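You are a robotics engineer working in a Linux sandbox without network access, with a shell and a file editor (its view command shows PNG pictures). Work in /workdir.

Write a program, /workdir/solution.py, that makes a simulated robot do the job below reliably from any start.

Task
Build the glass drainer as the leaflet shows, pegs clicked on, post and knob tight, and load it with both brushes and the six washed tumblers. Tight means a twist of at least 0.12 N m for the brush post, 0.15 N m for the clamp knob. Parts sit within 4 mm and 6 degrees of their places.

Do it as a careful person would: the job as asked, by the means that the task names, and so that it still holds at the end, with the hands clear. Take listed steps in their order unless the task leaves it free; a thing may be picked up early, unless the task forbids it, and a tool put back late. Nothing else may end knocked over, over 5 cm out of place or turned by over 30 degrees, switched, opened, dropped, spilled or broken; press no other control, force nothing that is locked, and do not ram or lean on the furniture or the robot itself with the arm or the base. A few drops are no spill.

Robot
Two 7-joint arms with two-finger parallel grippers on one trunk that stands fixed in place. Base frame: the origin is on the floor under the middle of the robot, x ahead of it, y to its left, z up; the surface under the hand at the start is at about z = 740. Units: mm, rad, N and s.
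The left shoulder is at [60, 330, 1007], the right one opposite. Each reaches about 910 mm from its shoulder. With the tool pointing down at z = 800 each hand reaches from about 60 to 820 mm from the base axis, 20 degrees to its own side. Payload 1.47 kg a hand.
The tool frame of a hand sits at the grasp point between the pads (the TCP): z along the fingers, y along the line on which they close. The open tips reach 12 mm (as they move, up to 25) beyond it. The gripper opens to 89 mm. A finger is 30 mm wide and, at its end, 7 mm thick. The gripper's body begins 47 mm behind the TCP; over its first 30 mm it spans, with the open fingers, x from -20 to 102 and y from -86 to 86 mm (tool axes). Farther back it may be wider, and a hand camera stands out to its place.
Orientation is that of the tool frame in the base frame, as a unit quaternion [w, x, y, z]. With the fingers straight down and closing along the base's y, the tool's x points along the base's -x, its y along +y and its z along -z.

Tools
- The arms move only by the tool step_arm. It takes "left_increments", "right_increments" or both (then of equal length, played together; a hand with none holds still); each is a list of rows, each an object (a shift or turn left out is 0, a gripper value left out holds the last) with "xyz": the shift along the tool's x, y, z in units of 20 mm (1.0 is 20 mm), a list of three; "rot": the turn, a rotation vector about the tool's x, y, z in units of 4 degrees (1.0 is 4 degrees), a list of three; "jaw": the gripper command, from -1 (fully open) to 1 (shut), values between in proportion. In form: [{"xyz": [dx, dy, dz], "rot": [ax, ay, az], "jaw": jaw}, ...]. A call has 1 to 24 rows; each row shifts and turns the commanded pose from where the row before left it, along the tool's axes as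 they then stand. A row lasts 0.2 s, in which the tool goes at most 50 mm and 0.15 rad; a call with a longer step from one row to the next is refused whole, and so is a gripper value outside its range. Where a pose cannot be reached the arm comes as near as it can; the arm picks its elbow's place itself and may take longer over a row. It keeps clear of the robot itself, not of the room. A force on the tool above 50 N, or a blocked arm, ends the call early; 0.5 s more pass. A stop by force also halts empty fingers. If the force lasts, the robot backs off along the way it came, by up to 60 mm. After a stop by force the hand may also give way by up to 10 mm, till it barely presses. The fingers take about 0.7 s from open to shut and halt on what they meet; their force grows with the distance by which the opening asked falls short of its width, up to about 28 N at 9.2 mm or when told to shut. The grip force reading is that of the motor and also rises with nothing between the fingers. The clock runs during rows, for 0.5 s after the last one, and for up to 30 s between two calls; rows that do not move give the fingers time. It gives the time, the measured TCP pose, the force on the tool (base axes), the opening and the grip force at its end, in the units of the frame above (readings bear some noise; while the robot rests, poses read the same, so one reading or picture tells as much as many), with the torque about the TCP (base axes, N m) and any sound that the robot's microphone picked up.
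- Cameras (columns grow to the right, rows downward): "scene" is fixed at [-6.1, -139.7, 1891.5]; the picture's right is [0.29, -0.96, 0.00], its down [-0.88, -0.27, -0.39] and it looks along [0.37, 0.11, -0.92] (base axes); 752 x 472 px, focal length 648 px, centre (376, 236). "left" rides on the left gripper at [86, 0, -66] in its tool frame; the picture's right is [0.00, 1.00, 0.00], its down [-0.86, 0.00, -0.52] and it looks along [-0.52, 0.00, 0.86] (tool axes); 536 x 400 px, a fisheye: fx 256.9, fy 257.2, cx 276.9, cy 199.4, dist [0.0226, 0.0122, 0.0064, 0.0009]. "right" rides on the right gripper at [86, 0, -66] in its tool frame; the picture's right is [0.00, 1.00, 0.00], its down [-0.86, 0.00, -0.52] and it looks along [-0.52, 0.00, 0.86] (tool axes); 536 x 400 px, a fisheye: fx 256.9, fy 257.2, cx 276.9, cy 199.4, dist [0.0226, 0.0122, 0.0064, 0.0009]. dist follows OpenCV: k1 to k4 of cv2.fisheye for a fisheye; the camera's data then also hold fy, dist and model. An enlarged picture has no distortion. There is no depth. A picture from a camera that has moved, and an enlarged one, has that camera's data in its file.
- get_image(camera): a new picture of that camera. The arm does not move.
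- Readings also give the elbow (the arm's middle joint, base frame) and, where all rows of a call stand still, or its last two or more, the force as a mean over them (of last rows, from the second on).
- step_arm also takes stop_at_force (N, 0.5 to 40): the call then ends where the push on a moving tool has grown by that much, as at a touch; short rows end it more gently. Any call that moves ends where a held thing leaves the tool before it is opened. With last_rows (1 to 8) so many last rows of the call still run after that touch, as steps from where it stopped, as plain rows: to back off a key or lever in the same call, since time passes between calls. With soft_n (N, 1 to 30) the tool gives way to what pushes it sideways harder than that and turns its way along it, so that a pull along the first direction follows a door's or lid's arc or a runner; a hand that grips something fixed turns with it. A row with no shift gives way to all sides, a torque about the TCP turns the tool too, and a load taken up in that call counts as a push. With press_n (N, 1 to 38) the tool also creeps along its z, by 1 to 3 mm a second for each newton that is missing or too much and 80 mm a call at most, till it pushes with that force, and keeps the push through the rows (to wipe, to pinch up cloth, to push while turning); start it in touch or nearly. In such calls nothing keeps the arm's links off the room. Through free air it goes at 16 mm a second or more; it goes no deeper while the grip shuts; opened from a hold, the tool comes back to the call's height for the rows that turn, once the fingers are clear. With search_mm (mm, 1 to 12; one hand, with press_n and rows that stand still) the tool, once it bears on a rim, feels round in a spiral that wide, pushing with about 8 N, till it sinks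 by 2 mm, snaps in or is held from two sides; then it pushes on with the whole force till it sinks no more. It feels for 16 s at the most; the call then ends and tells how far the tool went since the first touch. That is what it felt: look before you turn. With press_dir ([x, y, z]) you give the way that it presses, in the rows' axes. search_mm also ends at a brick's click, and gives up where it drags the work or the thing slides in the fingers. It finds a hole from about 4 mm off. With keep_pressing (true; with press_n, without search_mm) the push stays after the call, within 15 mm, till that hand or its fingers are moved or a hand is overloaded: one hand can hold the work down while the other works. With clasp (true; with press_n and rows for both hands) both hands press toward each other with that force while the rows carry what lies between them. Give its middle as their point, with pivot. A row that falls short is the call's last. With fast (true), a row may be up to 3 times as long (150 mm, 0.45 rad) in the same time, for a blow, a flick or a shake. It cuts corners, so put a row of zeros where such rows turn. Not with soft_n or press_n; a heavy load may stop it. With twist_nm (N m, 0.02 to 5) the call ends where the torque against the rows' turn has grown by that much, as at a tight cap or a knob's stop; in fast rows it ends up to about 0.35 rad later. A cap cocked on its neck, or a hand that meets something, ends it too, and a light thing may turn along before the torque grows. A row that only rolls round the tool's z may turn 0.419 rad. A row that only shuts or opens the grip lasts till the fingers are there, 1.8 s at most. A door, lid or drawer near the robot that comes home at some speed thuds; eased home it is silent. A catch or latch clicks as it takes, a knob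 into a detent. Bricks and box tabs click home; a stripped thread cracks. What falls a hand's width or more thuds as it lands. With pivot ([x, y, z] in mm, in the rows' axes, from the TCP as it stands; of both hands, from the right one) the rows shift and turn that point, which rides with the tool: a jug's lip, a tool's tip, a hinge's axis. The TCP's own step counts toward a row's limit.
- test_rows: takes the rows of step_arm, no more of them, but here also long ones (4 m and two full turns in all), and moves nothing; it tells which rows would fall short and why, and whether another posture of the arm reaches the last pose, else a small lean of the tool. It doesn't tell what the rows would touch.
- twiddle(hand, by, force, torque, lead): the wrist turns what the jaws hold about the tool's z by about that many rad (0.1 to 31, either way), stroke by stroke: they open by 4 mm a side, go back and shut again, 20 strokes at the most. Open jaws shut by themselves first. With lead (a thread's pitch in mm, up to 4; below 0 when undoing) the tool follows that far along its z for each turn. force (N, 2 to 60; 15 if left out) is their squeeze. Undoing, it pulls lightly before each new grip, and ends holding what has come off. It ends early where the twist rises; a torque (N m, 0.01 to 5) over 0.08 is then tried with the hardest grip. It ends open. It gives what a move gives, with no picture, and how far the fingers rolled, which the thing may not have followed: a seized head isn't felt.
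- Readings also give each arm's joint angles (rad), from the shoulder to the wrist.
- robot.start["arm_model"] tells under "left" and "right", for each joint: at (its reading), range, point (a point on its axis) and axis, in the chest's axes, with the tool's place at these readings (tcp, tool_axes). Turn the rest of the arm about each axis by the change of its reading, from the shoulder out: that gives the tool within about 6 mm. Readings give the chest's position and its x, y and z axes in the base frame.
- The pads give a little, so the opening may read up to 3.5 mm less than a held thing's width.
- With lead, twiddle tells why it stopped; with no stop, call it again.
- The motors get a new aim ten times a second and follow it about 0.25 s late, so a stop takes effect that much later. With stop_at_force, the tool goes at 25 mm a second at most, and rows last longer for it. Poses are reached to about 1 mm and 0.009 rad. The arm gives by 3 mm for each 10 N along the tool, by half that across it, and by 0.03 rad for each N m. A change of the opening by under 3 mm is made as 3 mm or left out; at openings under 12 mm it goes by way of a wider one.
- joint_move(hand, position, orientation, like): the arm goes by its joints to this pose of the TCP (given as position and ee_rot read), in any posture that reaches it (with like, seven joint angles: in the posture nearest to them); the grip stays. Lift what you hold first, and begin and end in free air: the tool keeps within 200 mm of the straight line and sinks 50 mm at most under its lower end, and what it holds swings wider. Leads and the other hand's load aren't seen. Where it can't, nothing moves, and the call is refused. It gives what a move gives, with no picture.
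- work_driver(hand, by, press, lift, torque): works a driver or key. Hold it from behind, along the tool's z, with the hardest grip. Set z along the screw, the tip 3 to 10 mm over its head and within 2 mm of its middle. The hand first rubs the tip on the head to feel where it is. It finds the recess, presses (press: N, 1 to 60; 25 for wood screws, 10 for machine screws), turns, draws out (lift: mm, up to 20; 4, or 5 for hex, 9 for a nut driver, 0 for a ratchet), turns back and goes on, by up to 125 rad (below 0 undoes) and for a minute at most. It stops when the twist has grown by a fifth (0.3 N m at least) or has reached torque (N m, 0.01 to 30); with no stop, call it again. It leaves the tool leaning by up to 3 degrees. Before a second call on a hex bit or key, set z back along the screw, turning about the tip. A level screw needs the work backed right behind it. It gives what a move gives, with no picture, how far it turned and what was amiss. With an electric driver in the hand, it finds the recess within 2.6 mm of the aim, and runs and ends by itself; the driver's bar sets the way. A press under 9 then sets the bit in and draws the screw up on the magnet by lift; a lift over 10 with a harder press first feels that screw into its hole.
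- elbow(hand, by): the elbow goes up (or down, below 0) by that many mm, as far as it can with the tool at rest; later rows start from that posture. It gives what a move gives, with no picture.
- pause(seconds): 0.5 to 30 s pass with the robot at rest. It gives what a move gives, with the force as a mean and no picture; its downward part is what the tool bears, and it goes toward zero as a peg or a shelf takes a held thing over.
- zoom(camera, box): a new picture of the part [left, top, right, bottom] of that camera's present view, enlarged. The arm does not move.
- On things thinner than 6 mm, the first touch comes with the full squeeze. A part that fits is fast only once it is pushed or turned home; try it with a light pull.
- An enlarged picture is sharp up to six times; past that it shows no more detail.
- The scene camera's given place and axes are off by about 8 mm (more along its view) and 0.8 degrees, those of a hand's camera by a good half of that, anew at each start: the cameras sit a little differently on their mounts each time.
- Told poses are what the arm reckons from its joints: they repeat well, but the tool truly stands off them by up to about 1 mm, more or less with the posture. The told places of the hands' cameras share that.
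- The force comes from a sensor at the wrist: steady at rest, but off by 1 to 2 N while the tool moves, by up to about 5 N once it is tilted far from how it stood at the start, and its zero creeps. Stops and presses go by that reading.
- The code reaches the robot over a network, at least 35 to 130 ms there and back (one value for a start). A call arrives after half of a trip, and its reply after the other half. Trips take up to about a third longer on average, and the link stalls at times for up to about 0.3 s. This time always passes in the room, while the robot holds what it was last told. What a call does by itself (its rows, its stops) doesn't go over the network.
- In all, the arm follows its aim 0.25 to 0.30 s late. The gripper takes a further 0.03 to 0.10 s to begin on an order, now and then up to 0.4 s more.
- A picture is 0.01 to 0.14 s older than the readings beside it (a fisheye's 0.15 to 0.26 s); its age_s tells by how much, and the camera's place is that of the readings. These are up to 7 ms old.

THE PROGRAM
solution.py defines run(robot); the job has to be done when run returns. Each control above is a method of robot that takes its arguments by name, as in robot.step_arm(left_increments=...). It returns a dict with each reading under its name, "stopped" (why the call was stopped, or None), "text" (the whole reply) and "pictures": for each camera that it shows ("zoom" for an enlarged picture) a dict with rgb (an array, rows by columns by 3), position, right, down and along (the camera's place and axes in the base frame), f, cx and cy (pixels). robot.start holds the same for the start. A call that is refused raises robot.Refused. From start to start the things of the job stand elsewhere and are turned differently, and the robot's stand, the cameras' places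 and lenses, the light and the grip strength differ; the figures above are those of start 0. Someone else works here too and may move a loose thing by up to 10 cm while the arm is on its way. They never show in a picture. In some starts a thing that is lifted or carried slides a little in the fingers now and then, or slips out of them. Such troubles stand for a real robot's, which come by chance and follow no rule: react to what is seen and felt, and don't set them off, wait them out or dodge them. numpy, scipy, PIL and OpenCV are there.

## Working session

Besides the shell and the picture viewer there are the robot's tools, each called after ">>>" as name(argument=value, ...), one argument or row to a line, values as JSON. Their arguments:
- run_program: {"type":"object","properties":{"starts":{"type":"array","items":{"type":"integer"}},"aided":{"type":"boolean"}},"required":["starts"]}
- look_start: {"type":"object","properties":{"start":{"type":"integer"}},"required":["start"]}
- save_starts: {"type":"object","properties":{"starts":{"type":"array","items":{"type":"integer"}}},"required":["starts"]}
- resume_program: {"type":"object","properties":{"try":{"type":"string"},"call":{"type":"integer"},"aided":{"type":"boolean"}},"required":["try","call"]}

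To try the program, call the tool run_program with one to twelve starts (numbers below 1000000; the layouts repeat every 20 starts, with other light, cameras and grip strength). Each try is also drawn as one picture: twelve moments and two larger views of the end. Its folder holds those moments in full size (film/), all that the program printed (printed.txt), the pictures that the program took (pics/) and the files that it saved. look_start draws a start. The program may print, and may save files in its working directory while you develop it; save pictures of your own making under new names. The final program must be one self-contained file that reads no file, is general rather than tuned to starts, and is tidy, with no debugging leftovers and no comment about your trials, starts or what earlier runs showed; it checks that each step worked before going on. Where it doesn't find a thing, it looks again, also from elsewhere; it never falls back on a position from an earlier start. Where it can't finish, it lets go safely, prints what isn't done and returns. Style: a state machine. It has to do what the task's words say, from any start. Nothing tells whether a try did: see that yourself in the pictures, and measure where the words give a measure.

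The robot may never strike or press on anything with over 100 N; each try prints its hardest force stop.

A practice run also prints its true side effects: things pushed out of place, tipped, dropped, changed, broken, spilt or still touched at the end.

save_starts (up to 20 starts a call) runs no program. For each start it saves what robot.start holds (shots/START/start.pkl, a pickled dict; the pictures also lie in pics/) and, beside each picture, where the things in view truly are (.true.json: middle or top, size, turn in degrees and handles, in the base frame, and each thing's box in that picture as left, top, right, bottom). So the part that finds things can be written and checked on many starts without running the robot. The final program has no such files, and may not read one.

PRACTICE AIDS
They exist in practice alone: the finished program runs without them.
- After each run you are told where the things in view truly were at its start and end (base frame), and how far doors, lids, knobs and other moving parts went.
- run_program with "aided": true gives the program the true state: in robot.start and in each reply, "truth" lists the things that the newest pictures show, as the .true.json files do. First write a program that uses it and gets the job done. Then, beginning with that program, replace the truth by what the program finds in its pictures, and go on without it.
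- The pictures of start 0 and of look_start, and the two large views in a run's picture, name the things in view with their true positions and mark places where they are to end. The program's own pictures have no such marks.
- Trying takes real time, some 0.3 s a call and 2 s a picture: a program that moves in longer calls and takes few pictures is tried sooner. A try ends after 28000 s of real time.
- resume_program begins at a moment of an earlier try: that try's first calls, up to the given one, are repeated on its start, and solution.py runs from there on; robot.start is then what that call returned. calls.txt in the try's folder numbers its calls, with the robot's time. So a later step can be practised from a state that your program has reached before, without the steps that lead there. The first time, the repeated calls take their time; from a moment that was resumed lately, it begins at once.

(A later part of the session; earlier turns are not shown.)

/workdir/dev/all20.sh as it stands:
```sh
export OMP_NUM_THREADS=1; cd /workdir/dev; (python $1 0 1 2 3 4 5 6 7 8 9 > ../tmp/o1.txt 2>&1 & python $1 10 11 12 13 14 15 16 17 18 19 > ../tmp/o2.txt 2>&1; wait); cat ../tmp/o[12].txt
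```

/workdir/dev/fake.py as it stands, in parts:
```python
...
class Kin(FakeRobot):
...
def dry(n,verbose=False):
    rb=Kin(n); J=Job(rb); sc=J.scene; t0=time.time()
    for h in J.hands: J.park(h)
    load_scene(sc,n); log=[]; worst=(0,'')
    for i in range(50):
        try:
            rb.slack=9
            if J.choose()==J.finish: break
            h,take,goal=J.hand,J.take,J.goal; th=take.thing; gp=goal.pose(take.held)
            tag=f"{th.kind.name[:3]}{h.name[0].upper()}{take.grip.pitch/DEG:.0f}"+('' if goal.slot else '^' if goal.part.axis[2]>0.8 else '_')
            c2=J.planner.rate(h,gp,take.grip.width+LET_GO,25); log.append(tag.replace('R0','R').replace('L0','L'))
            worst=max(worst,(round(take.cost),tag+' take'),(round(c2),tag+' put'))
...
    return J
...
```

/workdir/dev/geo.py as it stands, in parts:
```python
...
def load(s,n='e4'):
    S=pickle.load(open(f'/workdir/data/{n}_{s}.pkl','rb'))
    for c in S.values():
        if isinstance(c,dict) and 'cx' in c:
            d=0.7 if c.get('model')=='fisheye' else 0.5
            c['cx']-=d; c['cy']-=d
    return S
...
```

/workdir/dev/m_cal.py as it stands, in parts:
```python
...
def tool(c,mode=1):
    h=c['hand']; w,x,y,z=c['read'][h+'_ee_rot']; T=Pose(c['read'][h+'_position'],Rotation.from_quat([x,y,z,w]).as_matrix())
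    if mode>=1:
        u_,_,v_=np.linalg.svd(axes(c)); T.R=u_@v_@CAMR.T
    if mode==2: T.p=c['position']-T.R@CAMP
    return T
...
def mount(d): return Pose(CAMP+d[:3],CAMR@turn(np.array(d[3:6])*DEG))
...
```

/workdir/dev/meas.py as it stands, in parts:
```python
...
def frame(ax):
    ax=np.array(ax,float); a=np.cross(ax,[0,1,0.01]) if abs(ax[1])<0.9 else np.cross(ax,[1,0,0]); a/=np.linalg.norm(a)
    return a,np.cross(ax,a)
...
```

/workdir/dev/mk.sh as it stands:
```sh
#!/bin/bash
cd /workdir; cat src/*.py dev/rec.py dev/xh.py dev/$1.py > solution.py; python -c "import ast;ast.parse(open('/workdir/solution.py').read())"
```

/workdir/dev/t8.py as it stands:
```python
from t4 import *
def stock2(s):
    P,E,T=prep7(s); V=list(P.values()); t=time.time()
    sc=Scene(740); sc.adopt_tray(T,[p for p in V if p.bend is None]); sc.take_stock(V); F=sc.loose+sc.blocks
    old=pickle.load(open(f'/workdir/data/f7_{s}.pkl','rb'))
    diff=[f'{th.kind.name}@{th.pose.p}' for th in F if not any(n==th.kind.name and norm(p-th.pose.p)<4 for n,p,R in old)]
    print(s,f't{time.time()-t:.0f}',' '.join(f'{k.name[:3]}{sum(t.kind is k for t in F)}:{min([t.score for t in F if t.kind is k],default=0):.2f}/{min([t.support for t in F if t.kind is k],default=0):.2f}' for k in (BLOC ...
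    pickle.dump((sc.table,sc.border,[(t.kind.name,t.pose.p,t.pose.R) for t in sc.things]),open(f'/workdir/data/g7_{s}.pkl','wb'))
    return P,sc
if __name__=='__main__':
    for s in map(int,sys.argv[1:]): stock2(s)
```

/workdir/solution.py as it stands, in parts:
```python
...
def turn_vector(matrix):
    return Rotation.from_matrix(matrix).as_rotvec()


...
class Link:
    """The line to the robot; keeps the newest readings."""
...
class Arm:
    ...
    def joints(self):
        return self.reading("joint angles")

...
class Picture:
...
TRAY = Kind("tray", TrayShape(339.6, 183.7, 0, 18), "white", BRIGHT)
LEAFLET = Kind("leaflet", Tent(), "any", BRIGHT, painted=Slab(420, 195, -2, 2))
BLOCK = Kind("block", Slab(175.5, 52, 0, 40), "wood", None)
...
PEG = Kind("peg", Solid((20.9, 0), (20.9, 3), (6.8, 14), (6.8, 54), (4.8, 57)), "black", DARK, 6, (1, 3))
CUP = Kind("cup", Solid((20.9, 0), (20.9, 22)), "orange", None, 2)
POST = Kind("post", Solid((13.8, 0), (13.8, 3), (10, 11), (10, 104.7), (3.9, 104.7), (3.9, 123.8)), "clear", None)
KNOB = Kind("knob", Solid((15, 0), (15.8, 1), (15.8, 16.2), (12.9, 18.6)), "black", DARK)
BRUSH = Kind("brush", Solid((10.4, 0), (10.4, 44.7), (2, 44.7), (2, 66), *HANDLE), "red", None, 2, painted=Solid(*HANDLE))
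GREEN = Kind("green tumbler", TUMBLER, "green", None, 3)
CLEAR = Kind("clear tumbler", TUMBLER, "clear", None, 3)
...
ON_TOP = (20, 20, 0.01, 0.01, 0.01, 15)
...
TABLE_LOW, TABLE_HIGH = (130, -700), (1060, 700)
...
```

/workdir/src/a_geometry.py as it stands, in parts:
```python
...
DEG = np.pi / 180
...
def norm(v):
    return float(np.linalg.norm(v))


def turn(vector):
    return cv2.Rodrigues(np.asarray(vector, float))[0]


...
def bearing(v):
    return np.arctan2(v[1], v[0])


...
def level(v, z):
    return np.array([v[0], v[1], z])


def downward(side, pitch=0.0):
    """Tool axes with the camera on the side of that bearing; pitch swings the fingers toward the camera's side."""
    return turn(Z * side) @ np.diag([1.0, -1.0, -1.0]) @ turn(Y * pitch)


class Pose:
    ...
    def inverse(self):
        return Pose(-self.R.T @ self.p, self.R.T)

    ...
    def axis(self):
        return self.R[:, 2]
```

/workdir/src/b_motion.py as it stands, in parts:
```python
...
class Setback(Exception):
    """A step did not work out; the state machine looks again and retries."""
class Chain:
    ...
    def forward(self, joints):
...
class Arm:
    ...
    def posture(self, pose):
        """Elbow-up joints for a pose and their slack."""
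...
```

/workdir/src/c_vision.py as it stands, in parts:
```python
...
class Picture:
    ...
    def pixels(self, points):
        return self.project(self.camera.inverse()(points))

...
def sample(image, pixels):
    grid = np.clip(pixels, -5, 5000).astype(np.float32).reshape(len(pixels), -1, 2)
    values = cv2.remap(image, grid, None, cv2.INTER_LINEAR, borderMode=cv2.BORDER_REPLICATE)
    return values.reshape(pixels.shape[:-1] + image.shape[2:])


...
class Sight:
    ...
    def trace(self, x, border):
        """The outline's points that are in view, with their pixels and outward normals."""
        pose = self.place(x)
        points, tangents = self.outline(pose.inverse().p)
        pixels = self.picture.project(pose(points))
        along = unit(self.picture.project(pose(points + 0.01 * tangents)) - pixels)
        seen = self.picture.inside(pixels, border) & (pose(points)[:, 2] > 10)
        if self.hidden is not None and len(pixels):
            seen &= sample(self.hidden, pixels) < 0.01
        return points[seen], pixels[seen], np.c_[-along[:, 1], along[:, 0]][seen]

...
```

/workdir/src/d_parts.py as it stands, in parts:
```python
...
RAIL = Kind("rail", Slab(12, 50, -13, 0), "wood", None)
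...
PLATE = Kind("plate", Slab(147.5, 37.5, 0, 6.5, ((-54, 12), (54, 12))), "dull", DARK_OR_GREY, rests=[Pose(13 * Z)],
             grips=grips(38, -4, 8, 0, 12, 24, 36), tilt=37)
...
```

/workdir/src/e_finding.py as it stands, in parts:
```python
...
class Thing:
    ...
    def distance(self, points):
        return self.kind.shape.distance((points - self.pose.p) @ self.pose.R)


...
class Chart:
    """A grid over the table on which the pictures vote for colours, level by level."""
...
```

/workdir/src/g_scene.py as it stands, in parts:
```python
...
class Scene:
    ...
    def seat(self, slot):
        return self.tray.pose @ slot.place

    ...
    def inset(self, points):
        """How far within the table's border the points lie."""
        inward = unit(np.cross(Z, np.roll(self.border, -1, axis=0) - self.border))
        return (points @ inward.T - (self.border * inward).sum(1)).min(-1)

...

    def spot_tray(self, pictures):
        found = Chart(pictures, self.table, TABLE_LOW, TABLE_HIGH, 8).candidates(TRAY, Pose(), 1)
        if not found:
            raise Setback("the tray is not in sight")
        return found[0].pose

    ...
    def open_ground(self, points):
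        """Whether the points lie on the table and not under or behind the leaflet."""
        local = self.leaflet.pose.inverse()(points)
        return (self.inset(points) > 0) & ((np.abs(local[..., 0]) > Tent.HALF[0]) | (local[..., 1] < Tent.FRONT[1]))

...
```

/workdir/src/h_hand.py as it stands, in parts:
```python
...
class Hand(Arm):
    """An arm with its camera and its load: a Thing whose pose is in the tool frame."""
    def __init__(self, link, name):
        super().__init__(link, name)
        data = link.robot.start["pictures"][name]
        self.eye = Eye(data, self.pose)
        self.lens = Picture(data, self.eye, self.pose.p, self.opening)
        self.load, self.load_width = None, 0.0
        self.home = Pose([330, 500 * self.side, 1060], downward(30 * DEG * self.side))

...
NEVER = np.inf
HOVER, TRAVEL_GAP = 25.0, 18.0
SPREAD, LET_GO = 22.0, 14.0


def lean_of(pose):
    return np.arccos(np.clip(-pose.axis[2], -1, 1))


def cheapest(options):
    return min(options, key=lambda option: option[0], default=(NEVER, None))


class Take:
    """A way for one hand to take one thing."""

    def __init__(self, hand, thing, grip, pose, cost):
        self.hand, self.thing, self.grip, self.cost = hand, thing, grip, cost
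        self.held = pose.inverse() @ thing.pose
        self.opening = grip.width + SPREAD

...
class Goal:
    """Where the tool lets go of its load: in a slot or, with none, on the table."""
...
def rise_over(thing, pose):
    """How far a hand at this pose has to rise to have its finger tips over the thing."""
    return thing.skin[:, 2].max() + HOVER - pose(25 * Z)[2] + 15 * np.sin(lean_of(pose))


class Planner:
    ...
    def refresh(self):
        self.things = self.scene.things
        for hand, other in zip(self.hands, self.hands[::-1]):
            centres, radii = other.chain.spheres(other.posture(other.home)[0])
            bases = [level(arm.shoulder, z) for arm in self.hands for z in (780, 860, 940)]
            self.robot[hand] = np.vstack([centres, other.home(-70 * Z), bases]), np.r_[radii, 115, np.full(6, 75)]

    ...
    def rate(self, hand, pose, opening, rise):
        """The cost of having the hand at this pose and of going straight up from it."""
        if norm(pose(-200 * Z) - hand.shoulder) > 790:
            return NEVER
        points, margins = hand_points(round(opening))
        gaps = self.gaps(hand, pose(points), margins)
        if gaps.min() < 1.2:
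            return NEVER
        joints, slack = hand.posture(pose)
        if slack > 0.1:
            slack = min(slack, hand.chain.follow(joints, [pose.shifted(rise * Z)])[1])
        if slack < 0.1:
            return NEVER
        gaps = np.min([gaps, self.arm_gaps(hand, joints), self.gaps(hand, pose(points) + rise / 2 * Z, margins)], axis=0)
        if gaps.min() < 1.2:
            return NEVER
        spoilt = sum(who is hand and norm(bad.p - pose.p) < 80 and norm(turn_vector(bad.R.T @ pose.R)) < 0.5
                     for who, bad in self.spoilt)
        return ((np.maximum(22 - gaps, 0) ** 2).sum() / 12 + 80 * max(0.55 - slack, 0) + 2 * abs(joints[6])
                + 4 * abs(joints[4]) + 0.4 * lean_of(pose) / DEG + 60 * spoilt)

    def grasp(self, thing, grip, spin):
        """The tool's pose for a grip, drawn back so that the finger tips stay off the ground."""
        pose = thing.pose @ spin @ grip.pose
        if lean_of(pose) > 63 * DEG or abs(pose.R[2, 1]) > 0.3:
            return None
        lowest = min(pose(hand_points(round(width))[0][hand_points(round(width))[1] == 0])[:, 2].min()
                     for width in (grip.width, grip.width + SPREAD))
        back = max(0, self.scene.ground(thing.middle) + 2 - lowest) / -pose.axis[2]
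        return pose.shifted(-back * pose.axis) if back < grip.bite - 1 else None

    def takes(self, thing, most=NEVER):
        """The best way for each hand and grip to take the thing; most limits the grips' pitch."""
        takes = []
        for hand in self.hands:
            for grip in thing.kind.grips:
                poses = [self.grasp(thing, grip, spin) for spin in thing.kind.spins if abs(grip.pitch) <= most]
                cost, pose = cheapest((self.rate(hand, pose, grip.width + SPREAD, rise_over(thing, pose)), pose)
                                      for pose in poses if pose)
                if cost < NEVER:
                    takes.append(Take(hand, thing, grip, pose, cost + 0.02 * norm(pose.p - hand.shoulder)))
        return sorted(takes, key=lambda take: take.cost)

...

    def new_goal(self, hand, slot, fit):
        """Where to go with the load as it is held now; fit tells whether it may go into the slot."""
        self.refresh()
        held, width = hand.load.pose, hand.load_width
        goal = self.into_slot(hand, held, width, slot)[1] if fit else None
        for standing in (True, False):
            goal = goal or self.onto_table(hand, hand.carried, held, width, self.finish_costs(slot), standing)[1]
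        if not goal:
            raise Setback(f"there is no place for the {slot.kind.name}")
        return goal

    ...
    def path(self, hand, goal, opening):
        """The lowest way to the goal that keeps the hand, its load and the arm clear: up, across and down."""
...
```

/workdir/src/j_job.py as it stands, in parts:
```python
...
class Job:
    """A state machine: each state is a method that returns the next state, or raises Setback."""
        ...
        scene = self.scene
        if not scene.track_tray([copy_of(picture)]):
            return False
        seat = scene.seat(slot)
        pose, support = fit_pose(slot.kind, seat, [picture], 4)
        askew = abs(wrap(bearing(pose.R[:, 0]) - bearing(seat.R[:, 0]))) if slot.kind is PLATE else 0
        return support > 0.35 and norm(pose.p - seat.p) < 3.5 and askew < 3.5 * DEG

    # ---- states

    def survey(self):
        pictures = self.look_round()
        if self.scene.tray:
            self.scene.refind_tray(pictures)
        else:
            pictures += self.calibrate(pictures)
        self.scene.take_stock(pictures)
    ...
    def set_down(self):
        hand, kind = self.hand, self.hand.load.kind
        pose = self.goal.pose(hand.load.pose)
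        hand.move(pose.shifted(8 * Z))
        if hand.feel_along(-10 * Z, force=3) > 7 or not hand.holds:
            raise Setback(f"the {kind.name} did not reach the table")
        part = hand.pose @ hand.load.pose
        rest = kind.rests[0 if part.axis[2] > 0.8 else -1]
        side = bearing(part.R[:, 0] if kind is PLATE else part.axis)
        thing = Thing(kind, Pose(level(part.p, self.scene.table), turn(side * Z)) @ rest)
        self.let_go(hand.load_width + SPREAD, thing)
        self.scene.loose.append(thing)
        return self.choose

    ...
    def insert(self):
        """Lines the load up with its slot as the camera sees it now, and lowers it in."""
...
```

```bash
            if verbose: print(tag,th.pose.p,round(take.cost),'->',gp.p,round(c2),'lean',round(lean_of(take.pose)/DEG),round(lean_of(gp)/DEG),f'{time.time()-t0:.0f}')
            J.travel(h,take.pose.shifted(rise_over(th,take.pose)*Z),take.opening); h.move(take.pose); h.grip(take.grip.width)
            sc.loose.remove(th); h.load,h.load_width=Thing(th.kind,take.held),take.grip.width
            J.travel(h,gp.shifted(goal.approach*Z))
            if goal.slot: h.move(gp); J.release(); pose=J.planner.viewpoint(h,sc.seat(J.slot).p,300,bearing(h.aim.R[:,0]),10*DEG); pose and J.travel(h,pose,89); log[-1]+='' if pose else '?'
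            else: J.set_down()
            if rb.slack<0.05: log[-1]+=f'(slack{rb.slack:.2f})'
        except Setback as e:
            log.append(f'!!{e}!!'); break
    print(n,f't{time.time()-t0:.0f} rows{rb.rows}',' '.join(log),worst,flush=True)
    return J
if __name__=='__main__':
    for n in sys.argv[1:]: dry(int(n),len(sys.argv)==2)
E
cd dev; export OMP_NUM_THREADS=1; (bash all20.sh t8.py > ../tmp/stock.txt 2>&1); cut -c1-200 ../tmp/stock.txt | awk '{print $1,$2,$4,$7,$11}' | tr '\n' ';'; python fake.py 0
```

```text
0 t18 peg6:0.66/0.64 pla1:0.71/0.81 cle3:0.53/0.52;Traceback (most call  ;File "/workdir/dev/t8.py", 11,  ;for s map(int,sys.argv[1:]):  ;~~~~~~^^^    ;File "/workdir/dev/t8.py", 4,  ;sc=Scene(740); sc.adopt_tray(T,[p p if sc.take_stock(V);;~~~~~~~~~~~~~^^^    ;File "/workdir/src/g_scene.py", 164,  ;found = {BLOCK: self.fitted) ;File "/workdir/src/g_scene.py", 145,  ;candidates = missing)  ;File "/workdir/src/g_scene.py", 47,  ;thing.pose, thing.support fit_pose(thing.kind, 12 PLATE;~~~~~~~~^^^^^^^^^^^^^^^^^^^^^^^^^^^^^^^^^^^^^^^^^^^^^^^^^^^^^^^^^^^^^^^^^^^^^^^^^^    ;File "/workdir/src/e_finding.py", 56,  ;contrast = ** sight.contrast(np.r_[np.zeros(5), frame.R.T;~~~^^^^^^^^^^^^^^^^^^^^^^^^^^^^^^^^^^^^^^^^^^^^^^^^^^^^^^^^^^^^^^^^^^^^^^^^^^^^^^^^^^^^^^^^^^^^^^^^^^^^    ;for sight, in for ;^^^^^^^^^^^^^^^^^^^^^^^^^^^^^^^^^^^^^^^^    ;File "/workdir/src/e_finding.py", 56,  ;contrast = ** sight.contrast(np.r_[np.zeros(5), frame.R.T;~~~~~~~~~~~~~~^^^^^^^^^^^^^^^^^^^^^^^^^^^^^^^^^^^^^^^^^^^^^^^^^^^^^^^^^^^^^^^^^^^^^^^^    ;File "/workdir/src/c_vision.py", 242,  ;change = pixels - normals);~~~~~~^^^^^^^^^^^^^^^^^^^^^^^^^^^^^^^^^^^^    ;File "/workdir/src/c_vision.py", 181,  ;values = grid, borderMode=cv2.BORDER_REPLICATE) ;cv2.error: OpenCV(4.12.0) error: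 !_map1.empty() ;    ;10 t18 peg6:0.70/0.85 pla1:0.79/0.86 cle3:0.53/0.69;11 t16 peg6:0.66/0.82 pla1:0.76/0.79 cle3:0.46/0.55;12 t16 peg6:0.68/0.87 pla1:0.77/0.86 cle3:0.54/0.61;13 t15 peg6:0.71/0.88 pla1:0.78/0.90 cle3:0.54/0.58;14 t14 peg6:0.67/0.86 pla1:0.76/0.83 cle3:0.51/0.58;15 t13 peg6:0.69/0.75 pla1:0.75/0.87 cle3:0.48/0.56;Traceback (most call  ;File "/workdir/dev/t8.py", 11,  ;for s map(int,sys.argv[1:]):  ;~~~~~~^^^    ;File "/workdir/dev/t8.py", 4,  ;sc=Scene(740); sc.adopt_tray(T,[p p if sc.take_stock(V);;~~~~~~~~~~~~~^^^    ;File "/workdir/src/g_scene.py", 164,  ;found = {BLOCK: self.fitted) ;File "/workdir/src/g_scene.py", 145,  ;candidates = missing)  ;File "/workdir/src/g_scene.py", 47,  ;thing.pose, thing.support fit_pose(thing.kind, 12 PLATE;~~~~~~~~^^^^^^^^^^^^^^^^^^^^^^^^^^^^^^^^^^^^^^^^^^^^^^^^^^^^^^^^^^^^^^^^^^^^^^^^^^    ;File "/workdir/src/e_finding.py", 56,  ;contrast = ** sight.contrast(np.r_[np.zeros(5), frame.R.T;~~~^^^^^^^^^^^^^^^^^^^^^^^^^^^^^^^^^^^^^^^^^^^^^^^^^^^^^^^^^^^^^^^^^^^^^^^^^^^^^^^^^^^^^^^^^^^^^^^^^^^^    ;for sight, in for ;^^^^^^^^^^^^^^^^^^^^^^^^^^^^^^^^^^^^^^^^    ;File "/workdir/src/e_finding.py", 56,  ;contrast = ** sight.contrast(np.r_[np.zeros(5), frame.R.T;~~~~~~~~~~~~~~^^^^^^^^^^^^^^^^^^^^^^^^^^^^^^^^^^^^^^^^^^^^^^^^^^^^^^^^^^^^^^^^^^^^^^^^    ;File "/workdir/src/c_vision.py", 242,  ;change = pixels - normals);~~~~~~^^^^^^^^^^^^^^^^^^^^^^^^^^^^^^^^^^^^    ;File "/workdir/src/c_vision.py", 181,  ;values = grid, borderMode=cv2.BORDER_REPLICATE) ;cv2.error: OpenCV(4.12.0) error: !_map1.empty() ;    ;pegL105_ [ 241.45 -315.28  760.99] 93 -> [273.9  528.28 770.44] 45 lean 0 0 4
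pegR78^ [ 239.39 -364.9   760.99] 95 -> [ 227.85 -461.    791.04] 61 lean 27 55 15
pegR-25 [ 231.72 -457.75  740.05] 39 -> [544.26  99.92 796.9 ] 22 lean 25 25 18
pegL78^ [250.54 508.67 760.99] 64 -> [230.33 568.09 791.04] 57 lean 27 55 22
pegL-12 [232.86 563.71 740.05] 35 -> [536.38  20.78 795.48] 14 lean 12 12 25
pegR-120_ [232.51 -31.   760.99] 37 -> [239.76  27.   773.72] 21 lean 15 15 34
pegR-120_ [239.41  25.01 760.99] 36 -> [239.76  62.   773.72] 27 lean 15 15 40
pegR-120_ [239.41  60.01 760.99] 37 -> [256.   -17.62 773.72] 26 lean 15 15 47
pegR-120_ [ 377.69 -487.72  760.99] 37 -> [ 435.76 -499.38  773.72] 21 lean 15 15 51
pegR-120_ [254.46 -16.33 760.99] 39 -> [239.76  62.   773.72] 22 lean 15 15 57
pegR-120_ [239.41  60.01 760.99] 37 -> [256.   -17.62 773.72] 26 lean 15 15 64
pegR-120_ [254.46 -16.33 760.99] 39 -> [239.76  62.   773.72] 22 lean 15 15 70
pegR-120_ [239.41  60.01 760.99] 37 -> [256.   -17.62 773.72] 26 lean 15 15 77
pegR-120_ [254.46 -16.33 760.99] 39 -> [239.76  62.   773.72] 22 lean 15 15 84
pegR-120_ [239.41  60.01 760.99] 37 -> [256.   -17.62 773.72] 26 lean 15 15 91
pegR-120_ [254.46 -16.33 760.99] 39 -> [239.76  62.   773.72] 22 lean 15 15 97
pegR-120_ [239.41  60.01 760.99] 37 -> [256.   -17.62 773.72] 26 lean 15 15 104
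pegR-120_ [254.46 -16.33 760.99] 39 -> [239.76  62.   773.72] 22 lean 15 15 109
pegR-120_ [239.41  60.01 760.99] 37 -> [256.   -17.62 773.72] 26 lean 15 15 117
pegR-120_ [254.46 -16.33 760.99] 39 -> [239.76  62.   773.72] 22 lean 15 15 122
pegR-120_ [239.41  60.01 760.99] 37 -> [256.   -17.62 773.72] 26 lean 15 15 129
pegR-120_ [254.46 -16.33 760.99] 39 -> [239.76  62.   773.72] 22 lean 15 15 135
pegR-120_ [239.41  60.01 760.99] 37 -> [256.   -17.62 773.72] 26 lean 15 15 141
pegR-120_ [254.46 -16.33 760.99] 39 -> [239.76  62.   773.72] 22 lean 15 15 147
pegR-120_ [239.41  60.01 760.99] 37 -> [256.   -17.62 773.72] 26 lean 15 15 153
pegR-120_ [254.46 -16.33 760.99] 39 -> [239.76  62.   773.72] 22 lean 15 15 159
pegR-120_ [239.41  60.01 760.99] 37 -> [256.   -17.62 773.72] 26 lean 15 15 165
pegR-120_ [254.46 -16.33 760.99] 39 -> [239.76  62.   773.72] 22 lean 15 15 171
pegR-120_ [239.41  60.01 760.99] 37 -> [256.   -17.62 773.72] 26 lean 15 15 177
pegR-120_ [254.46 -16.33 760.99] 39 -> [239.76  62.   773.72] 22 lean 15 15 183
pegR-120_ [239.41  60.01 760.99] 37 -> [256.   -17.62 773.72] 26 lean 15 15 189
pegR-120_ [254.46 -16.33 760.99] 39 -> [239.76  62.   773.72] 22 lean 15 15 196
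pegR-120_ [239.41  60.01 760.99] 37 -> [256.   -17.62 773.72] 26 lean 15 15 202
pegR-120_ [254.46 -16.33 760.99] 39 -> [239.76  62.   773.72] 22 lean 15 15 208
pegR-120_ [239.41  60.01 760.99] 37 -> [256.   -17.62 773.72] 26 lean 15 15 215
pegR-120_ [254.46 -16.33 760.99] 39 -> [239.76  62.   773.72] 22 lean 15 15 221
pegR-120_ [239.41  60.01 760.99] 37 -> [256.   -17.62 773.72] 26 lean 15 15 227
pegR-120_ [254.46 -16.33 760.99] 39 -> [239.76  62.   773.72] 22 lean 15 15 233
pegR-120_ [239.41  60.01 760.99] 37 -> [256.   -17.62 773.72] 26 lean 15 15 239
pegR-120_ [254.46 -16.33 760.99] 39 -> [239.76  62.   773.72] 22 lean 15 15 246
pegR-120_ [239.41  60.01 760.99] 37 -> [256.   -17.62 773.72] 26 lean 15 15 252
pegR-120_ [254.46 -16.33 760.99] 39 -> [239.76  62.   773.72] 22 lean 15 15 260
pegR-120_ [239.41  60.01 760.99] 37 -> [256.   -17.62 773.72] 26 lean 15 15 267
pegR-120_ [254.46 -16.33 760.99] 39 -> [239.76  62.   773.72] 22 lean 15 15 273
pegR-120_ [239.41  60.01 760.99] 37 -> [256.   -17.62 773.72] 26 lean 15 15 279
pegR-120_ [254.46 -16.33 760.99] 39 -> [239.76  62.   773.72] 22 lean 15 15 285
pegR-120_ [239.41  60.01 760.99] 37 -> [256.   -17.62 773.72] 26 lean 15 15 291
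pegR-120_ [254.46 -16.33 760.99] 39 -> [239.76  62.   773.72] 22 lean 15 15 297
pegR-120_ [239.41  60.01 760.99] 37 -> [256.   -17.62 773.72] 26 lean 15 15 303
pegR-120_ [254.46 -16.33 760.99] 39 -> [239.76  62.   773.72] 22 lean 15 15 308
0 t309 rows3650 pegL105_ pegR78^ pegR-25 pegL78^ pegL-12 pegR-120_ pegR-120_ pegR-120_ pegR-120_ pegR-120_ pegR-120_ pegR-120_ pegR-120_ pegR-120_ pegR-120_ pegR-120_ pegR-120_ pegR-120_ pegR-120_ pegR-120_ pegR-120_ pegR-120_ pegR-120_ pegR-120_ pegR-120_ pegR-120_ pegR-120_ pegR-120_ pegR-120_ pegR-120_ pegR-120_ pegR-120_ pegR-120_ pegR-120_ pegR-120_ pegR-120_ pegR-120_ pegR-120_ pegR-120_ pegR-120_ pegR-120_ pegR-120_ pegR-120_ pegR-120_ pegR-120_ pegR-120_ pegR-120_ pegR-120_ pegR-120_ pegR-120_ (95, 'pegR78^ take')
```

```bash
cd /workdir && python - <<'E'
import sys; sys.path.insert(0,'/workdir/dev'); from ed import *
sub('c','''    grid = np.clip(pixels, -5, 5000)''','''    if not pixels.size:
        return np.zeros(pixels.shape[:-1] + image.shape[2:])
    grid = np.clip(pixels, -5, 5000)''')
sub('c','if self.hidden is not None and len(pixels):','if self.hidden is not None:')
E
cd dev; export OMP_NUM_THREADS=1; (bash all20.sh t8.py > ../tmp/stock.txt 2>&1); cut -c1-200 ../tmp/stock.txt | awk '{print $1,$2,$4,$7,$11}' | tr '\n' ';' | cut -c1-1500
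cat > q1.py <<'E'
from fake import *
rb=Kin(0); J=Job(rb); R=J.hands[1]
for d in (120,160,200,250,300,400,500,600,640,660,680,700,710):
    j,s=R.posture(Pose([60+d,-330,775],downward(0))); print(d,j,round(s,2))
print(R.chain.forward(j)[1])
E
python q1.py
```

```text
0 t17 peg6:0.66/0.64 pla1:0.71/0.81 cle3:0.53/0.52;1 t15 peg6:0.70/0.81 pla1:0.78/0.82 cle3:0.52/0.60;2 t13 peg6:0.67/0.79 pla1:0.74/0.81 cle3:0.52/0.47;3 t17 peg6:0.70/0.85 pla1:0.78/0.93 cle3:0.49/0.59;4 t17 peg6:0.52/0.82 pla1:0.75/0.83 cle3:0.57/0.43;5 t17 peg6:0.71/0.88 pla1:0.80/0.86 cle3:0.55/0.51;6 t16 peg6:0.67/0.85 pla1:0.75/0.84 cle3:0.54/0.53;7 t19 peg6:0.66/0.87 pla1:0.78/0.83 cle3:0.51/0.61;8 t22 peg6:0.70/0.90 pla1:0.79/0.79 cle3:0.57/0.51;9 t20 peg6:0.69/0.89 pla1:0.75/0.80 cle3:0.50/0.57;10 t17 peg6:0.70/0.85 pla1:0.79/0.86 cle3:0.53/0.69;11 t15 peg6:0.66/0.82 pla1:0.76/0.79 cle3:0.46/0.55;12 t13 peg6:0.68/0.87 pla1:0.77/0.86 cle3:0.54/0.61;13 t15 peg6:0.71/0.88 pla1:0.78/0.90 cle3:0.54/0.58;14 t18 peg6:0.67/0.86 pla1:0.76/0.83 cle3:0.51/0.58;15 t17 peg6:0.69/0.75 pla1:0.75/0.87 cle3:0.48/0.56;16 t19 peg6:0.62/0.85 pla1:0.75/0.92 cle3:0.52/0.64;17 t19 peg6:0.68/0.90 pla1:0.77/0.72 cle3:0.53/0.48;18 t20 peg6:0.70/0.81 pla1:0.76/0.89 cle3:0.51/0.56;19 t22 peg6:0.65/0.87 pla1:0.76/0.86 cle3:0.48/0.56;
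120 [ 0.   -2.47  0.    3.6   0.    2.02  0.  ] -9.21
160 [ 0.   -0.92 -0.    3.34 -0.    0.73  0.  ] -0.18
200 [ 0.   -0.56 -0.    3.19 -0.    0.51  0.  ] -0.03
250 [ 0.   -0.3  -0.    3.02 -0.    0.42  0.  ] 0.14
300 [ 0.   -0.13  0.    2.85 -0.    0.41  0.  ] 0.31
400 [ 0.    0.15 -0.    2.51 -0.    0.48  0.  ] 0.65
500 [ 0.    0.4   0.    2.12 -0.    0.62  0.  ] 1.03
600 [ 0.    0.67  0.    1.67 -0.    0.8   0.  ] 1.22
640 [ 0.    0.8   0.    1.44 -0.    0.9   0.  ] 0.99
660 [ 0.    0.88  0.    1.3  -0.    0.96  0.  ] 0.85
680 [ 0.    0.96  0.    1.15 -0.    1.03  0.  ] 0.7
700 [ 0.    1.07  0.    0.96 -0.    1.12  0.  ] 0.51
710 [ 0.    1.14  0.    0.83 -0.    1.18  0.  ] 0.38
[[  60.03 -330.11 1007.  ]
 [  60.03 -330.11 1007.  ]
 [ 326.05 -330.08 1129.89]
 [ 348.07 -330.05 1082.21]
 [ 693.95 -330.04 1021.74]
 [ 693.95 -330.04 1021.74]
 [ 770.   -330.04  924.8 ]]
```

```bash
cd /workdir && python - <<'E'
import sys; sys.path.insert(0,'/workdir/dev'); from ed import *
s=open('src/h_hand.py').read()
a=s.index('    def takes(self'); b=s.index('    def new_goal')
s=s[:a]+'''    def take(self, hand, thing, grip):
        """The cost and the best way of taking the thing with that hand and grip."""
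        poses = [self.grasp(thing, grip, spin) for spin in thing.kind.spins]
        cost, pose = cheapest((self.rate(hand, pose, grip.width + SPREAD, rise_over(thing, pose)), pose)
                              for pose in poses if pose)
        return cost, pose and Take(hand, thing, grip, pose)

    def takes(self, thing, grips):
        takes = [self.take(hand, thing, grip) for hand in self.hands for grip in grips]
        return sorted([option for option in takes if option[0] < NEVER], key=lambda option: option[0])

    def into_slot(self, hand, held, width, slot):
        """The cost and goal of fitting a part that is held like this."""
        poses = [self.scene.seat(slot) @ spin @ held.inverse() for spin in slot.kind.spins]
        cost, pose = cheapest((self.rate(hand, pose, width + LET_GO, slot.depth + HOVER), pose)
                              for pose in poses if lean_of(pose) < slot.kind.tilt + 2.5 * DEG)
        return cost, pose and Goal(pose, held, slot)

    def finish_costs(self, slot):
        """What it costs each hand to fit a part that it finds standing."""
        plain = [grip for grip in slot.kind.grips if 0 <= grip.pitch <= min(slot.kind.tilt, 31 * DEG)]
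        return {hand: min(self.into_slot(hand, grip.pose.inverse(), grip.width, slot)[0] for grip in plain)
                for hand in self.hands}

    def free_spots(self, thing, room, onward):
        """Places on the table with that much room, best first; onward gives each hand's cost of going on from one."""
        cells = Chart([], self.scene.table, TABLE_LOW, TABLE_HIGH, 35).cells.reshape(-1, 3)
        cells = cells[self.scene.open_ground(cells) & (self.scene.inset(cells) > room + 30)]
        free = np.min([other.distance(cells + z * Z) for other in self.things if other is not thing for z in (10, 30)], axis=0)
        costs = np.min([cost + 0.4 * awkwardness(hand, cells) for hand, cost in onward.items()], axis=0)
        costs += 0.02 * np.linalg.norm(cells - thing.pose.p, axis=1) + 0.4 * np.maximum(room + 55 - free, 0)
        return [(costs[i], cells[i]) for i in np.argsort(costs) if free[i] > room + 20 and costs[i] < NEVER]

    def onto_table(self, hand, thing, held, width, finish, standing):
        """The cost and goal of setting a part down, standing or lying, where it is better to be had."""
        kind, pitch = thing.kind, np.arctan2(held.axis[0], -held.axis[2])
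        tip = np.clip(pitch, -kind.lean, kind.lean) if standing else np.sign(pitch) * np.arccos(kind.rests[-1].axis[2])
        if abs(pitch - tip) > MOST_LEAN or not standing and kind.rests[-1].axis[2] > 0.9:
            return NEVER, None
        skin = held(kind.shape.skin) @ downward(0, pitch - tip).T
        middle = (skin.min(0) + skin.max(0)) / 2
        offset, room = -level(middle, skin[:, 2].min()), np.hypot(*(skin - middle).T[:2]).max()
        onward = {other: cost + 12 * (other is not hand) for other, cost in finish.items()} if standing else {hand: 0}
        options = []
        for cost, spot in self.free_spots(thing, room, onward)[:90]:
            if len(options) == 3:
                break
            poses = [Pose(spot + turn(side * Z) @ offset, downward(side, pitch - tip)) for side in np.arange(0, 360, 20) * DEG]
            rated = [(self.rate(hand, pose, width + SPREAD, 2 * HOVER), pose) for pose in poses]
            if not standing:
                rated = [(here + self.raising_cost(hand, self.scene.settled(kind, pose @ held)), pose)
                         for here, pose in rated if here < NEVER]
            here, pose = cheapest(rated)
            if here < NEVER:
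                options.append((cost + here, Goal(pose, held)))
        return cheapest(options)

    def raising_cost(self, hand, thing):
        return min(self.take(hand, thing, grip)[0] for grip in thing.kind.grips if raises(thing.kind, grip))

    def direct(self, thing, slot):
        """The cheapest take that leads straight into the slot; pitched grips are tried as far as they may be cheaper."""
        best = NEVER, None, None
        for grip in thing.kind.grips:
            if abs(grip.pitch) <= thing.kind.tilt and best[0] > 15 + abs(grip.pitch) / DEG:
                for cost, take in self.takes(thing, [grip]):
                    more, goal = self.into_slot(take.hand, take.held, grip.width, slot)
                    best = cheapest([best, (cost + more, take, goal)])
        return best

    def staged(self, thing, finish, standing):
        """The cheapest take that leads to a better place on the table."""
        options = []
        grips = [grip for grip in thing.kind.grips if raises(thing.kind, grip) or not standing]
        for cost, take in self.takes(thing, grips):
            if len(options) < 2:
                more, goal = self.onto_table(take.hand, thing, take.held, take.grip.width, finish, standing)
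                options += [(cost + more, take, goal)] if goal else []
        return cheapest(options)

    def plan(self, slot):
        """The take and the goal that bring a part into the slot, or else nearer to it."""
        self.refresh()
        things = [thing for thing in self.scene.loose if thing.kind is slot.kind]
        things.sort(key=lambda thing: min(awkwardness(hand, thing.pose.p) + 0.1 * norm(thing.pose.p - hand.shoulder)
                                          for hand in self.hands) - 1000 * thing.upright)
        best = NEVER, None
        for thing in things:
            best = cheapest([best, self.direct(thing, slot)])
            if best[0] < EASY:
                return best[1:]
        finish = self.finish_costs(slot)
        for standing in (True, False):
            for thing in things if standing or best[0] == NEVER else ():
                cost, *option = self.staged(thing, finish, standing)
                best = cheapest([best, (cost + 30, *option)])
                if best[0] < 2 * EASY:
                    return best[1:]
        if best[0] == NEVER:
            raise Setback(f"no {slot.kind.name} is to be had")
        return best[1:]

'''+s[b:]
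open('src/h_hand.py','w').write(s)
sub('h','''SPREAD, LET_GO = 22.0, 14.0
''','''SPREAD, LET_GO = 22.0, 14.0
MOST_LEAN = 63 * DEG
EASY = 100
''')
sub('h','if lean_of(pose) > 63 * DEG or','if lean_of(pose) > MOST_LEAN or')
sub('h','''def cheapest(options):''','''def awkwardness(hand, points):
    """How far (mm) the points lie outside the ring round the shoulder in which the arm works freely."""
    return np.maximum(np.abs(np.linalg.norm((points - hand.shoulder)[..., :2], axis=-1) - 465) - 115, 0)


def raises(kind, grip):
    """Whether a part can be stood on the table from this grip."""
    return abs(grip.pitch) - kind.lean < MOST_LEAN


def cheapest(options):''')
sub('h','''    def __init__(self, hand, thing, grip, pose, cost):
        self.hand, self.thing, self.grip, self.cost = hand, thing, grip, cost
''','''    def __init__(self, hand, thing, grip, pose):
        self.hand, self.thing, self.grip = hand, thing, grip
''')
sub('g','''    def spot_tray(''','''    def settled(self, kind, pose):
        """The thing as it comes to rest on the table when it is let go in this pose."""
        side = bearing(pose.R[:, 0] if kind is PLATE else pose.axis)
        return Thing(kind, Pose(level(pose.p, self.table), turn(side * Z)) @ kind.rests[0 if pose.axis[2] > 0.8 else -1])

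    def spot_tray(''')
sub('j','''        part = hand.pose @ hand.load.pose
        rest = kind.rests[0 if part.axis[2] > 0.8 else -1]
        side = bearing(part.R[:, 0] if kind is PLATE else part.axis)
        thing = Thing(kind, Pose(level(part.p, self.scene.table), turn(side * Z)) @ rest)
''','''        thing = self.scene.settled(kind, hand.pose @ hand.load.pose)
''')
sub('dev/fake.py','''c2=J.planner.rate(h,gp,take.grip.width+LET_GO,25);''','''c2=J.planner.rate(h,gp,take.grip.width+LET_GO,25); take.cost=J.planner.rate(h,take.pose,take.opening,25);''')
sub('dev/fake.py','range(50)','range(34)')
E
cd dev; export OMP_NUM_THREADS=1; timeout 400 python fake.py 0
```

```text
pegR78^ [ 377.69 -487.72  760.99] 86 -> [ 373.38 -534.2   791.04] 53 lean 27 55 7
pegR0 [ 374.26 -529.22  740.05] 16 -> [537.88 104.11 792.91] 12 lean 0 0 9
pegL78^ [232.51 -31.   760.99] 62 -> [225.66  35.   791.04] 55 lean 27 55 13
pegR0 [230.72  35.   740.05] 16 -> [533.24  22.84 792.91] 12 lean 0 0 19
pegR78^ [ 526.16 -250.92  760.99] 65 -> [ 554.67 -288.09  791.04] 36 lean 27 55 23
pegR0 [ 552.14 -283.71  740.05] 16 -> [528.6  -58.43 792.91] 12 lean 0 0 27
pegR78^ [ 579.19 -469.99  760.99] 58 -> [ 583.38 -499.2   791.04] 48 lean 27 55 30
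pegR0 [ 584.26 -494.22  740.05] 16 -> [452.02 109.   792.91] 12 lean 0 0 33
pegR78^ [ 239.39 -364.9   760.99] 89 -> [ 446.62 -359.2   791.04] 44 lean 27 55 39
pegR0 [ 445.74 -354.22  740.05] 16 -> [447.38  27.74 792.91] 13 lean 0 0 44
pegL105_ [ 241.45 -315.28  760.99] 80 -> [272.55 -39.41 770.44] 23 lean 0 0 51
pegL78^ [257.3  -13.01 760.99] 56 -> [226.22 -38.19 791.04] 60 lean 27 55 55
pegL0 [230.98 -36.46 740.05] 16 -> [442.74 -53.53 792.91] 13 lean 0 0 59
cupL0 [ 313.83 -101.51  740.05] 15 -> [ 535.   -144.64  784.66] 24 lean 0 0 63
cupR0 [211.02 143.51 740.05] 15 -> [ 426.58 -138.45  784.66] 24 lean 0 0 68
posR0 [ 331.62 -368.55  745.65] 33 -> [ 480.79 -141.54  850.94] 0 lean 0 0 69
plaR0 [258.62 303.64 753.05] 53 -> [ 480.79 -141.54  876.53] 3 lean 0 0 69
knoR0 [338.94  16.14 740.05] 29 -> [ 480.79 -141.54  891.5 ] 21 lean 0 0 71
bruL0 [ 210.85 -158.42  740.05] 17 -> [ 426.88 -138.47  895.95] 17 lean 0 0 75
bruL15 [ 241.42 -210.62  740.05] 19 -> [ 532.22 -143.8   898.97] 24 lean 15 15 79
greL0 [524.48 235.49 740.05] 11 -> [537.88 104.11 828.49] 0 lean 0 0 82
greR0 [330.86 127.72 740.05] 10 -> [533.24  22.84 828.49] 1 lean 0 0 84
greL0 [390.47 305.29 740.05] 20 -> [528.6  -58.43 828.49] 4 lean 0 0 86
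cleL0 [503.79 328.09 740.05] 10 -> [452.02 109.   828.49] 0 lean 0 0 87
cleL0 [385.78 423.25 740.05] 18 -> [447.38  27.74 828.49] 1 lean 0 0 88
cleL0 [528.53 442.29 740.05] 10 -> [442.74 -53.53 828.49] 15 lean 0 0 90
0 t90 rows1970 pegR78^ pegR pegL78^ pegR pegR78^ pegR pegR78^ pegR pegR78^ pegR pegL105_ pegL78^ pegL cupL cupR posR plaR knoR bruL bruL15 greL greR greL cleL cleL cleL (89, 'pegR78^ take')
```

```bash
cd /workdir && python - <<'E'
import sys; sys.path.insert(0,'/workdir/dev'); from ed import *
sub('h','''+ 4 * abs(joints[4]) + 0.4 * lean_of(pose) / DEG + 60 * spoilt)''','''+ 4 * abs(joints[4]) + 0.4 * lean_of(pose) / DEG + 0.1 * awkwardness(hand, pose.p) + 60 * spoilt)''')
E
cat > dev/tail.py <<'E'


# ======================= development logging =======================
import pickle, time, sys, os, traceback
np.set_printoptions(precision=1, suppress=True, linewidth=200)
LOG=open('log.txt','w'); META={'snaps':[],'fits':[],'states':[]}; DEV={'n':0,'t':0,'state':'','job':None,'T0':time.time()}
def log(*a): LOG.write(' '.join(str(x) for x in a)+'\n'); LOG.flush()
def _extra(r): return ' | '.join(l[:150] for l in r['text'].split('\n') if l and not l.startswith(('time','left_','right_','chest')) and 'joints allow' not in l)
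_call=Link.call
def call(self,name,**k):
    r=_call(self,name,**k); DEV['n']+=1; DEV['t']=self.readings['time']
    if name not in('pause','get_image','zoom'):
        h=k.get('hand') or ('left' if 'left_increments' in k else 'right'); o={a:b for a,b in k.items() if not a.endswith('increments') and a not in('hand','press_dir','like','position','orientation')}
        log(f"  #{DEV['n']} t{DEV['t']:.0f} {name if name!='step_arm' else len(k[h+'_increments'])} {h[0].upper()}",o or '',np.array(r[h+'_position']),'w',r[h+'_width'],'F',np.array(r[h+'_ft_force']),('Mz %.2f'%r[h+'_moment'][2]) if name=='twiddle' else '',r['stopped'] or '',_extra(r))
    return r
Link.call=call
_snap=Hand.snap
def snap(self,box=None):
    p=_snap(self,box); p.id=len(META['snaps']); os.makedirs('snaps',exist_ok=True)
    META['snaps'].append(dict(n=DEV['n'],hand=self.name,tool=(p.tool.p,p.tool.R),opening=p.opening,focal=p.focal,centre=p.centre,bend=p.bend,state=DEV['state']))
    cv2.imwrite(f'snaps/{p.id}.png',p.raw[...,::-1]); return p
Hand.snap=snap
_pinit=Picture.__init__
def pinit(self,data,*a): _pinit(self,data,*a); self.raw=np.asarray(data['rgb'],np.uint8); self.id=-1
Picture.__init__=pinit
_fit_pose=fit_pose
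def fit_pose(kind,pose,pictures,error=8.0,freedom=ON_TOP,frame=None):
    q,s=_fit_pose(kind,pose,pictures,error,freedom,frame)
    if sys._getframe(1).f_code.co_name not in('candidates_in','<listcomp>','posts_in','find_leaflet'):
        R=pictures[0].tool.R; c=kind.shape.length/2*Z
        log(f'    fit {len(META["fits"])} {kind.name} pic{pictures[0].id} e{error} sup {s:.2f} tool-d',R.T@(q.p-pose.p),'mid',R.T@(q(c)-pose(c)),'rot',R.T@turn_vector(q.R@pose.R.T)/DEG,'at',q.p)
        META['fits'].append(dict(kind=kind.name,pics=[p.id for p in pictures],pose=(pose.p,pose.R),out=(q.p,q.R),sup=s,error=error,freedom=freedom,frame=frame and (frame.p,frame.R),state=DEV['state'],hidden=np.packbits(pictures[0].hidden>0)))
    return q,s
def _dump():
    J=DEV['job']; META['eyes']={h.name:(h.eye.told.p,h.eye.told.R,h.eye.mount.p,h.eye.mount.R,h.eye.table) for h in J.hands}
    pickle.dump(META,open('meta.pkl','wb'))
def _scene(J):
    sc=J.scene; P=lambda q:(q.p,q.R)
    return dict(table=sc.table,border=sc.border,things=[(t.kind.name,*P(t.pose)) for t in sc.things if t.kind in(TRAY,LEAFLET,BLOCK,RAIL)]+[(t.kind.name,*P(t.pose)) for t in sc.loose],filled=[s.filled for s in sc.slots],
        eyes={h.name:(*P(h.eye.told),*P(h.eye.mount),h.eye.table) for h in J.hands})
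def _wrap(name):
    f=getattr(Job,name)
    def g(self):
        DEV['state']=name; DEV['job']=self; h=self.hand
        log(f"== {name} #{DEV['n']} t{DEV['t']:.0f} real{time.time()-DEV['T0']:.0f}",self.slot.kind.name if self.slot else '')
        if name in('choose','survey','finish'): META['states'].append((DEV['n'],name,_scene(self))); _dump()
        try: r=f(self)
        except Setback as e: log('!! setback',e); raise
        if name=='choose' and self.slot: log('   plan',self.hand.name,f'pitch {self.take.grip.pitch/DEG:.0f}',self.take.thing.pose.p,'->',self.goal.part.p,'slot' if self.goal.slot else 'table')
        if name=='survey': log('   found',' '.join(f'{t.kind.name[:3]}{"" if t.upright else "_"}({t.pose.p[0]:.0f},{t.pose.p[1]:.0f},{t.pose.p[2]:.0f}):{t.score:.2f}/{t.support:.2f}' for t in self.scene.loose+self.scene.blocks))
        return r
    g.__name__=name; setattr(Job,name,g)
for _n in STATES: _wrap(_n)
_print=print
def print(*a):
    log('>>',*a)
    if 'in place' not in str(a[0]): _print(f"#{DEV['n']}",*a)
def run(robot):
    J=Job(robot)
    try:
        if RESUME:
            n,_,S=[s for s in pickle.load(open(f'/workdir/runs/{RESUME[0]}/meta.pkl','rb'))['states'] if s[0]==RESUME[1]][0]
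            K={k.name:k for k in (TRAY,LEAFLET,BLOCK,RAIL,PEG,CUP,POST,PLATE,KNOB,BRUSH,GREEN,CLEAR)}; sc=J.scene; T=[Thing(K[k],Pose(p,R)) for k,p,R in S['things']]
            sc.table,sc.border=S['table'],S['border']; sc.tray,sc.leaflet=T[:2]; sc.blocks=[t for t in T if t.kind is BLOCK]; sc.rails=[t for t in T if t.kind is RAIL]; sc.loose=[t for t in T[2:] if t.kind not in (BLOCK,RAIL)]
            for s,f in zip(sc.slots,S['filled']): s.filled=f
            for h in J.hands: e=S['eyes'][h.name]; h.eye.told,h.eye.mount,h.eye.table=Pose(*e[:2]),Pose(*e[2:4]),e[4]
            J.hand=max(J.hands,key=lambda h:norm(h.pose.p-h.home.p)); DEV['n']=n; first=J.survey
            def survey(): del J.survey; return J.choose
            if _=='choose': J.survey=survey
        J.run()
    except Exception: log(traceback.format_exc()); raise
    finally: _dump(); _print('calls',DEV['n'],'sim',round(DEV['t']),'real',round(time.time()-DEV['T0']))
E
cat > dev/build.sh <<'E'
#!/bin/bash
# build.sh [RUNDIR CALL] : solution.py with the logging tail
cd /workdir; R=None; [ -n "$1" ] && R="('$1',$2)"
ST=$(python -c "
import re;s=open('src/j_job.py').read();print(re.findall(r'def (\w+)\(self\):',s[s.index('# ---- states'):]))")
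{ cat src/*.py; echo "RESUME=$R"; echo "STATES=[n for n in $ST]"; cat dev/tail.py; } > solution.py; python -c "import ast;ast.parse(open('/workdir/solution.py').read())"
E
chmod +x dev/build.sh; dev/build.sh; grep -n "^STATES" solution.py; df -h /workdir | tail -1
```

```text
1735:STATES=[n for n in ['survey', 'choose', 'approach', 'pick', 'relocate', 'carry', 'set_down', 'insert', 'click', 'tighten', 'release', 'check', 'recover', 'finish']]
/dev/vda        252G  3.0G   79G   4% /
```

>>> run_program(
  starts=[41],
)

```text
start 41: the program ran to its end; ended at 2646 s after 975 calls; force stops 0; side effects: dr brush1 is still touched; picture: runs/019_start41/film.png
truly, at the start (base frame, mm): 
truly, at the end (base frame, mm): 
#101 setback in click: the peg did not click
#257 setback in carry: the left arm did not get there: out of reach
#324 setback in insert: the tray is not where it was
#465 setback in check: the brush is not seen in its place
#497 setback in insert: the brush did not go in
#521 setback in insert: the brush did not go in
#542 setback in insert: the brush did not go in
#566 setback in insert: the brush did not go in
#590 setback in insert: the brush did not go in
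#614 setback in insert: the brush did not go in
#638 setback in insert: the brush did not go in
#662 setback in insert: the brush did not go in
#686 setback in insert: the brush did not go in
#710 setback in insert: the brush did not go in
#734 setback in insert: the brush did not go in
#758 setback in insert: the brush did not go in
#782 setback in insert: the brush did not go in
#806 setback in insert: the brush did not go in
#830 setback in insert: the brush did not go in
#854 setback in insert: the brush did not go in
#878 setback in insert: the brush did not go in
#902 setback in insert: the brush did not go in
#926 setback in insert: the brush did not go in
#950 setback in insert: the brush did not go in
#974 setback in insert: the brush did not go in
#975 not done: 2 x brush, 3 x green tumbler, 3 x clear tumbler
calls 975 sim 2646 real 5455
```

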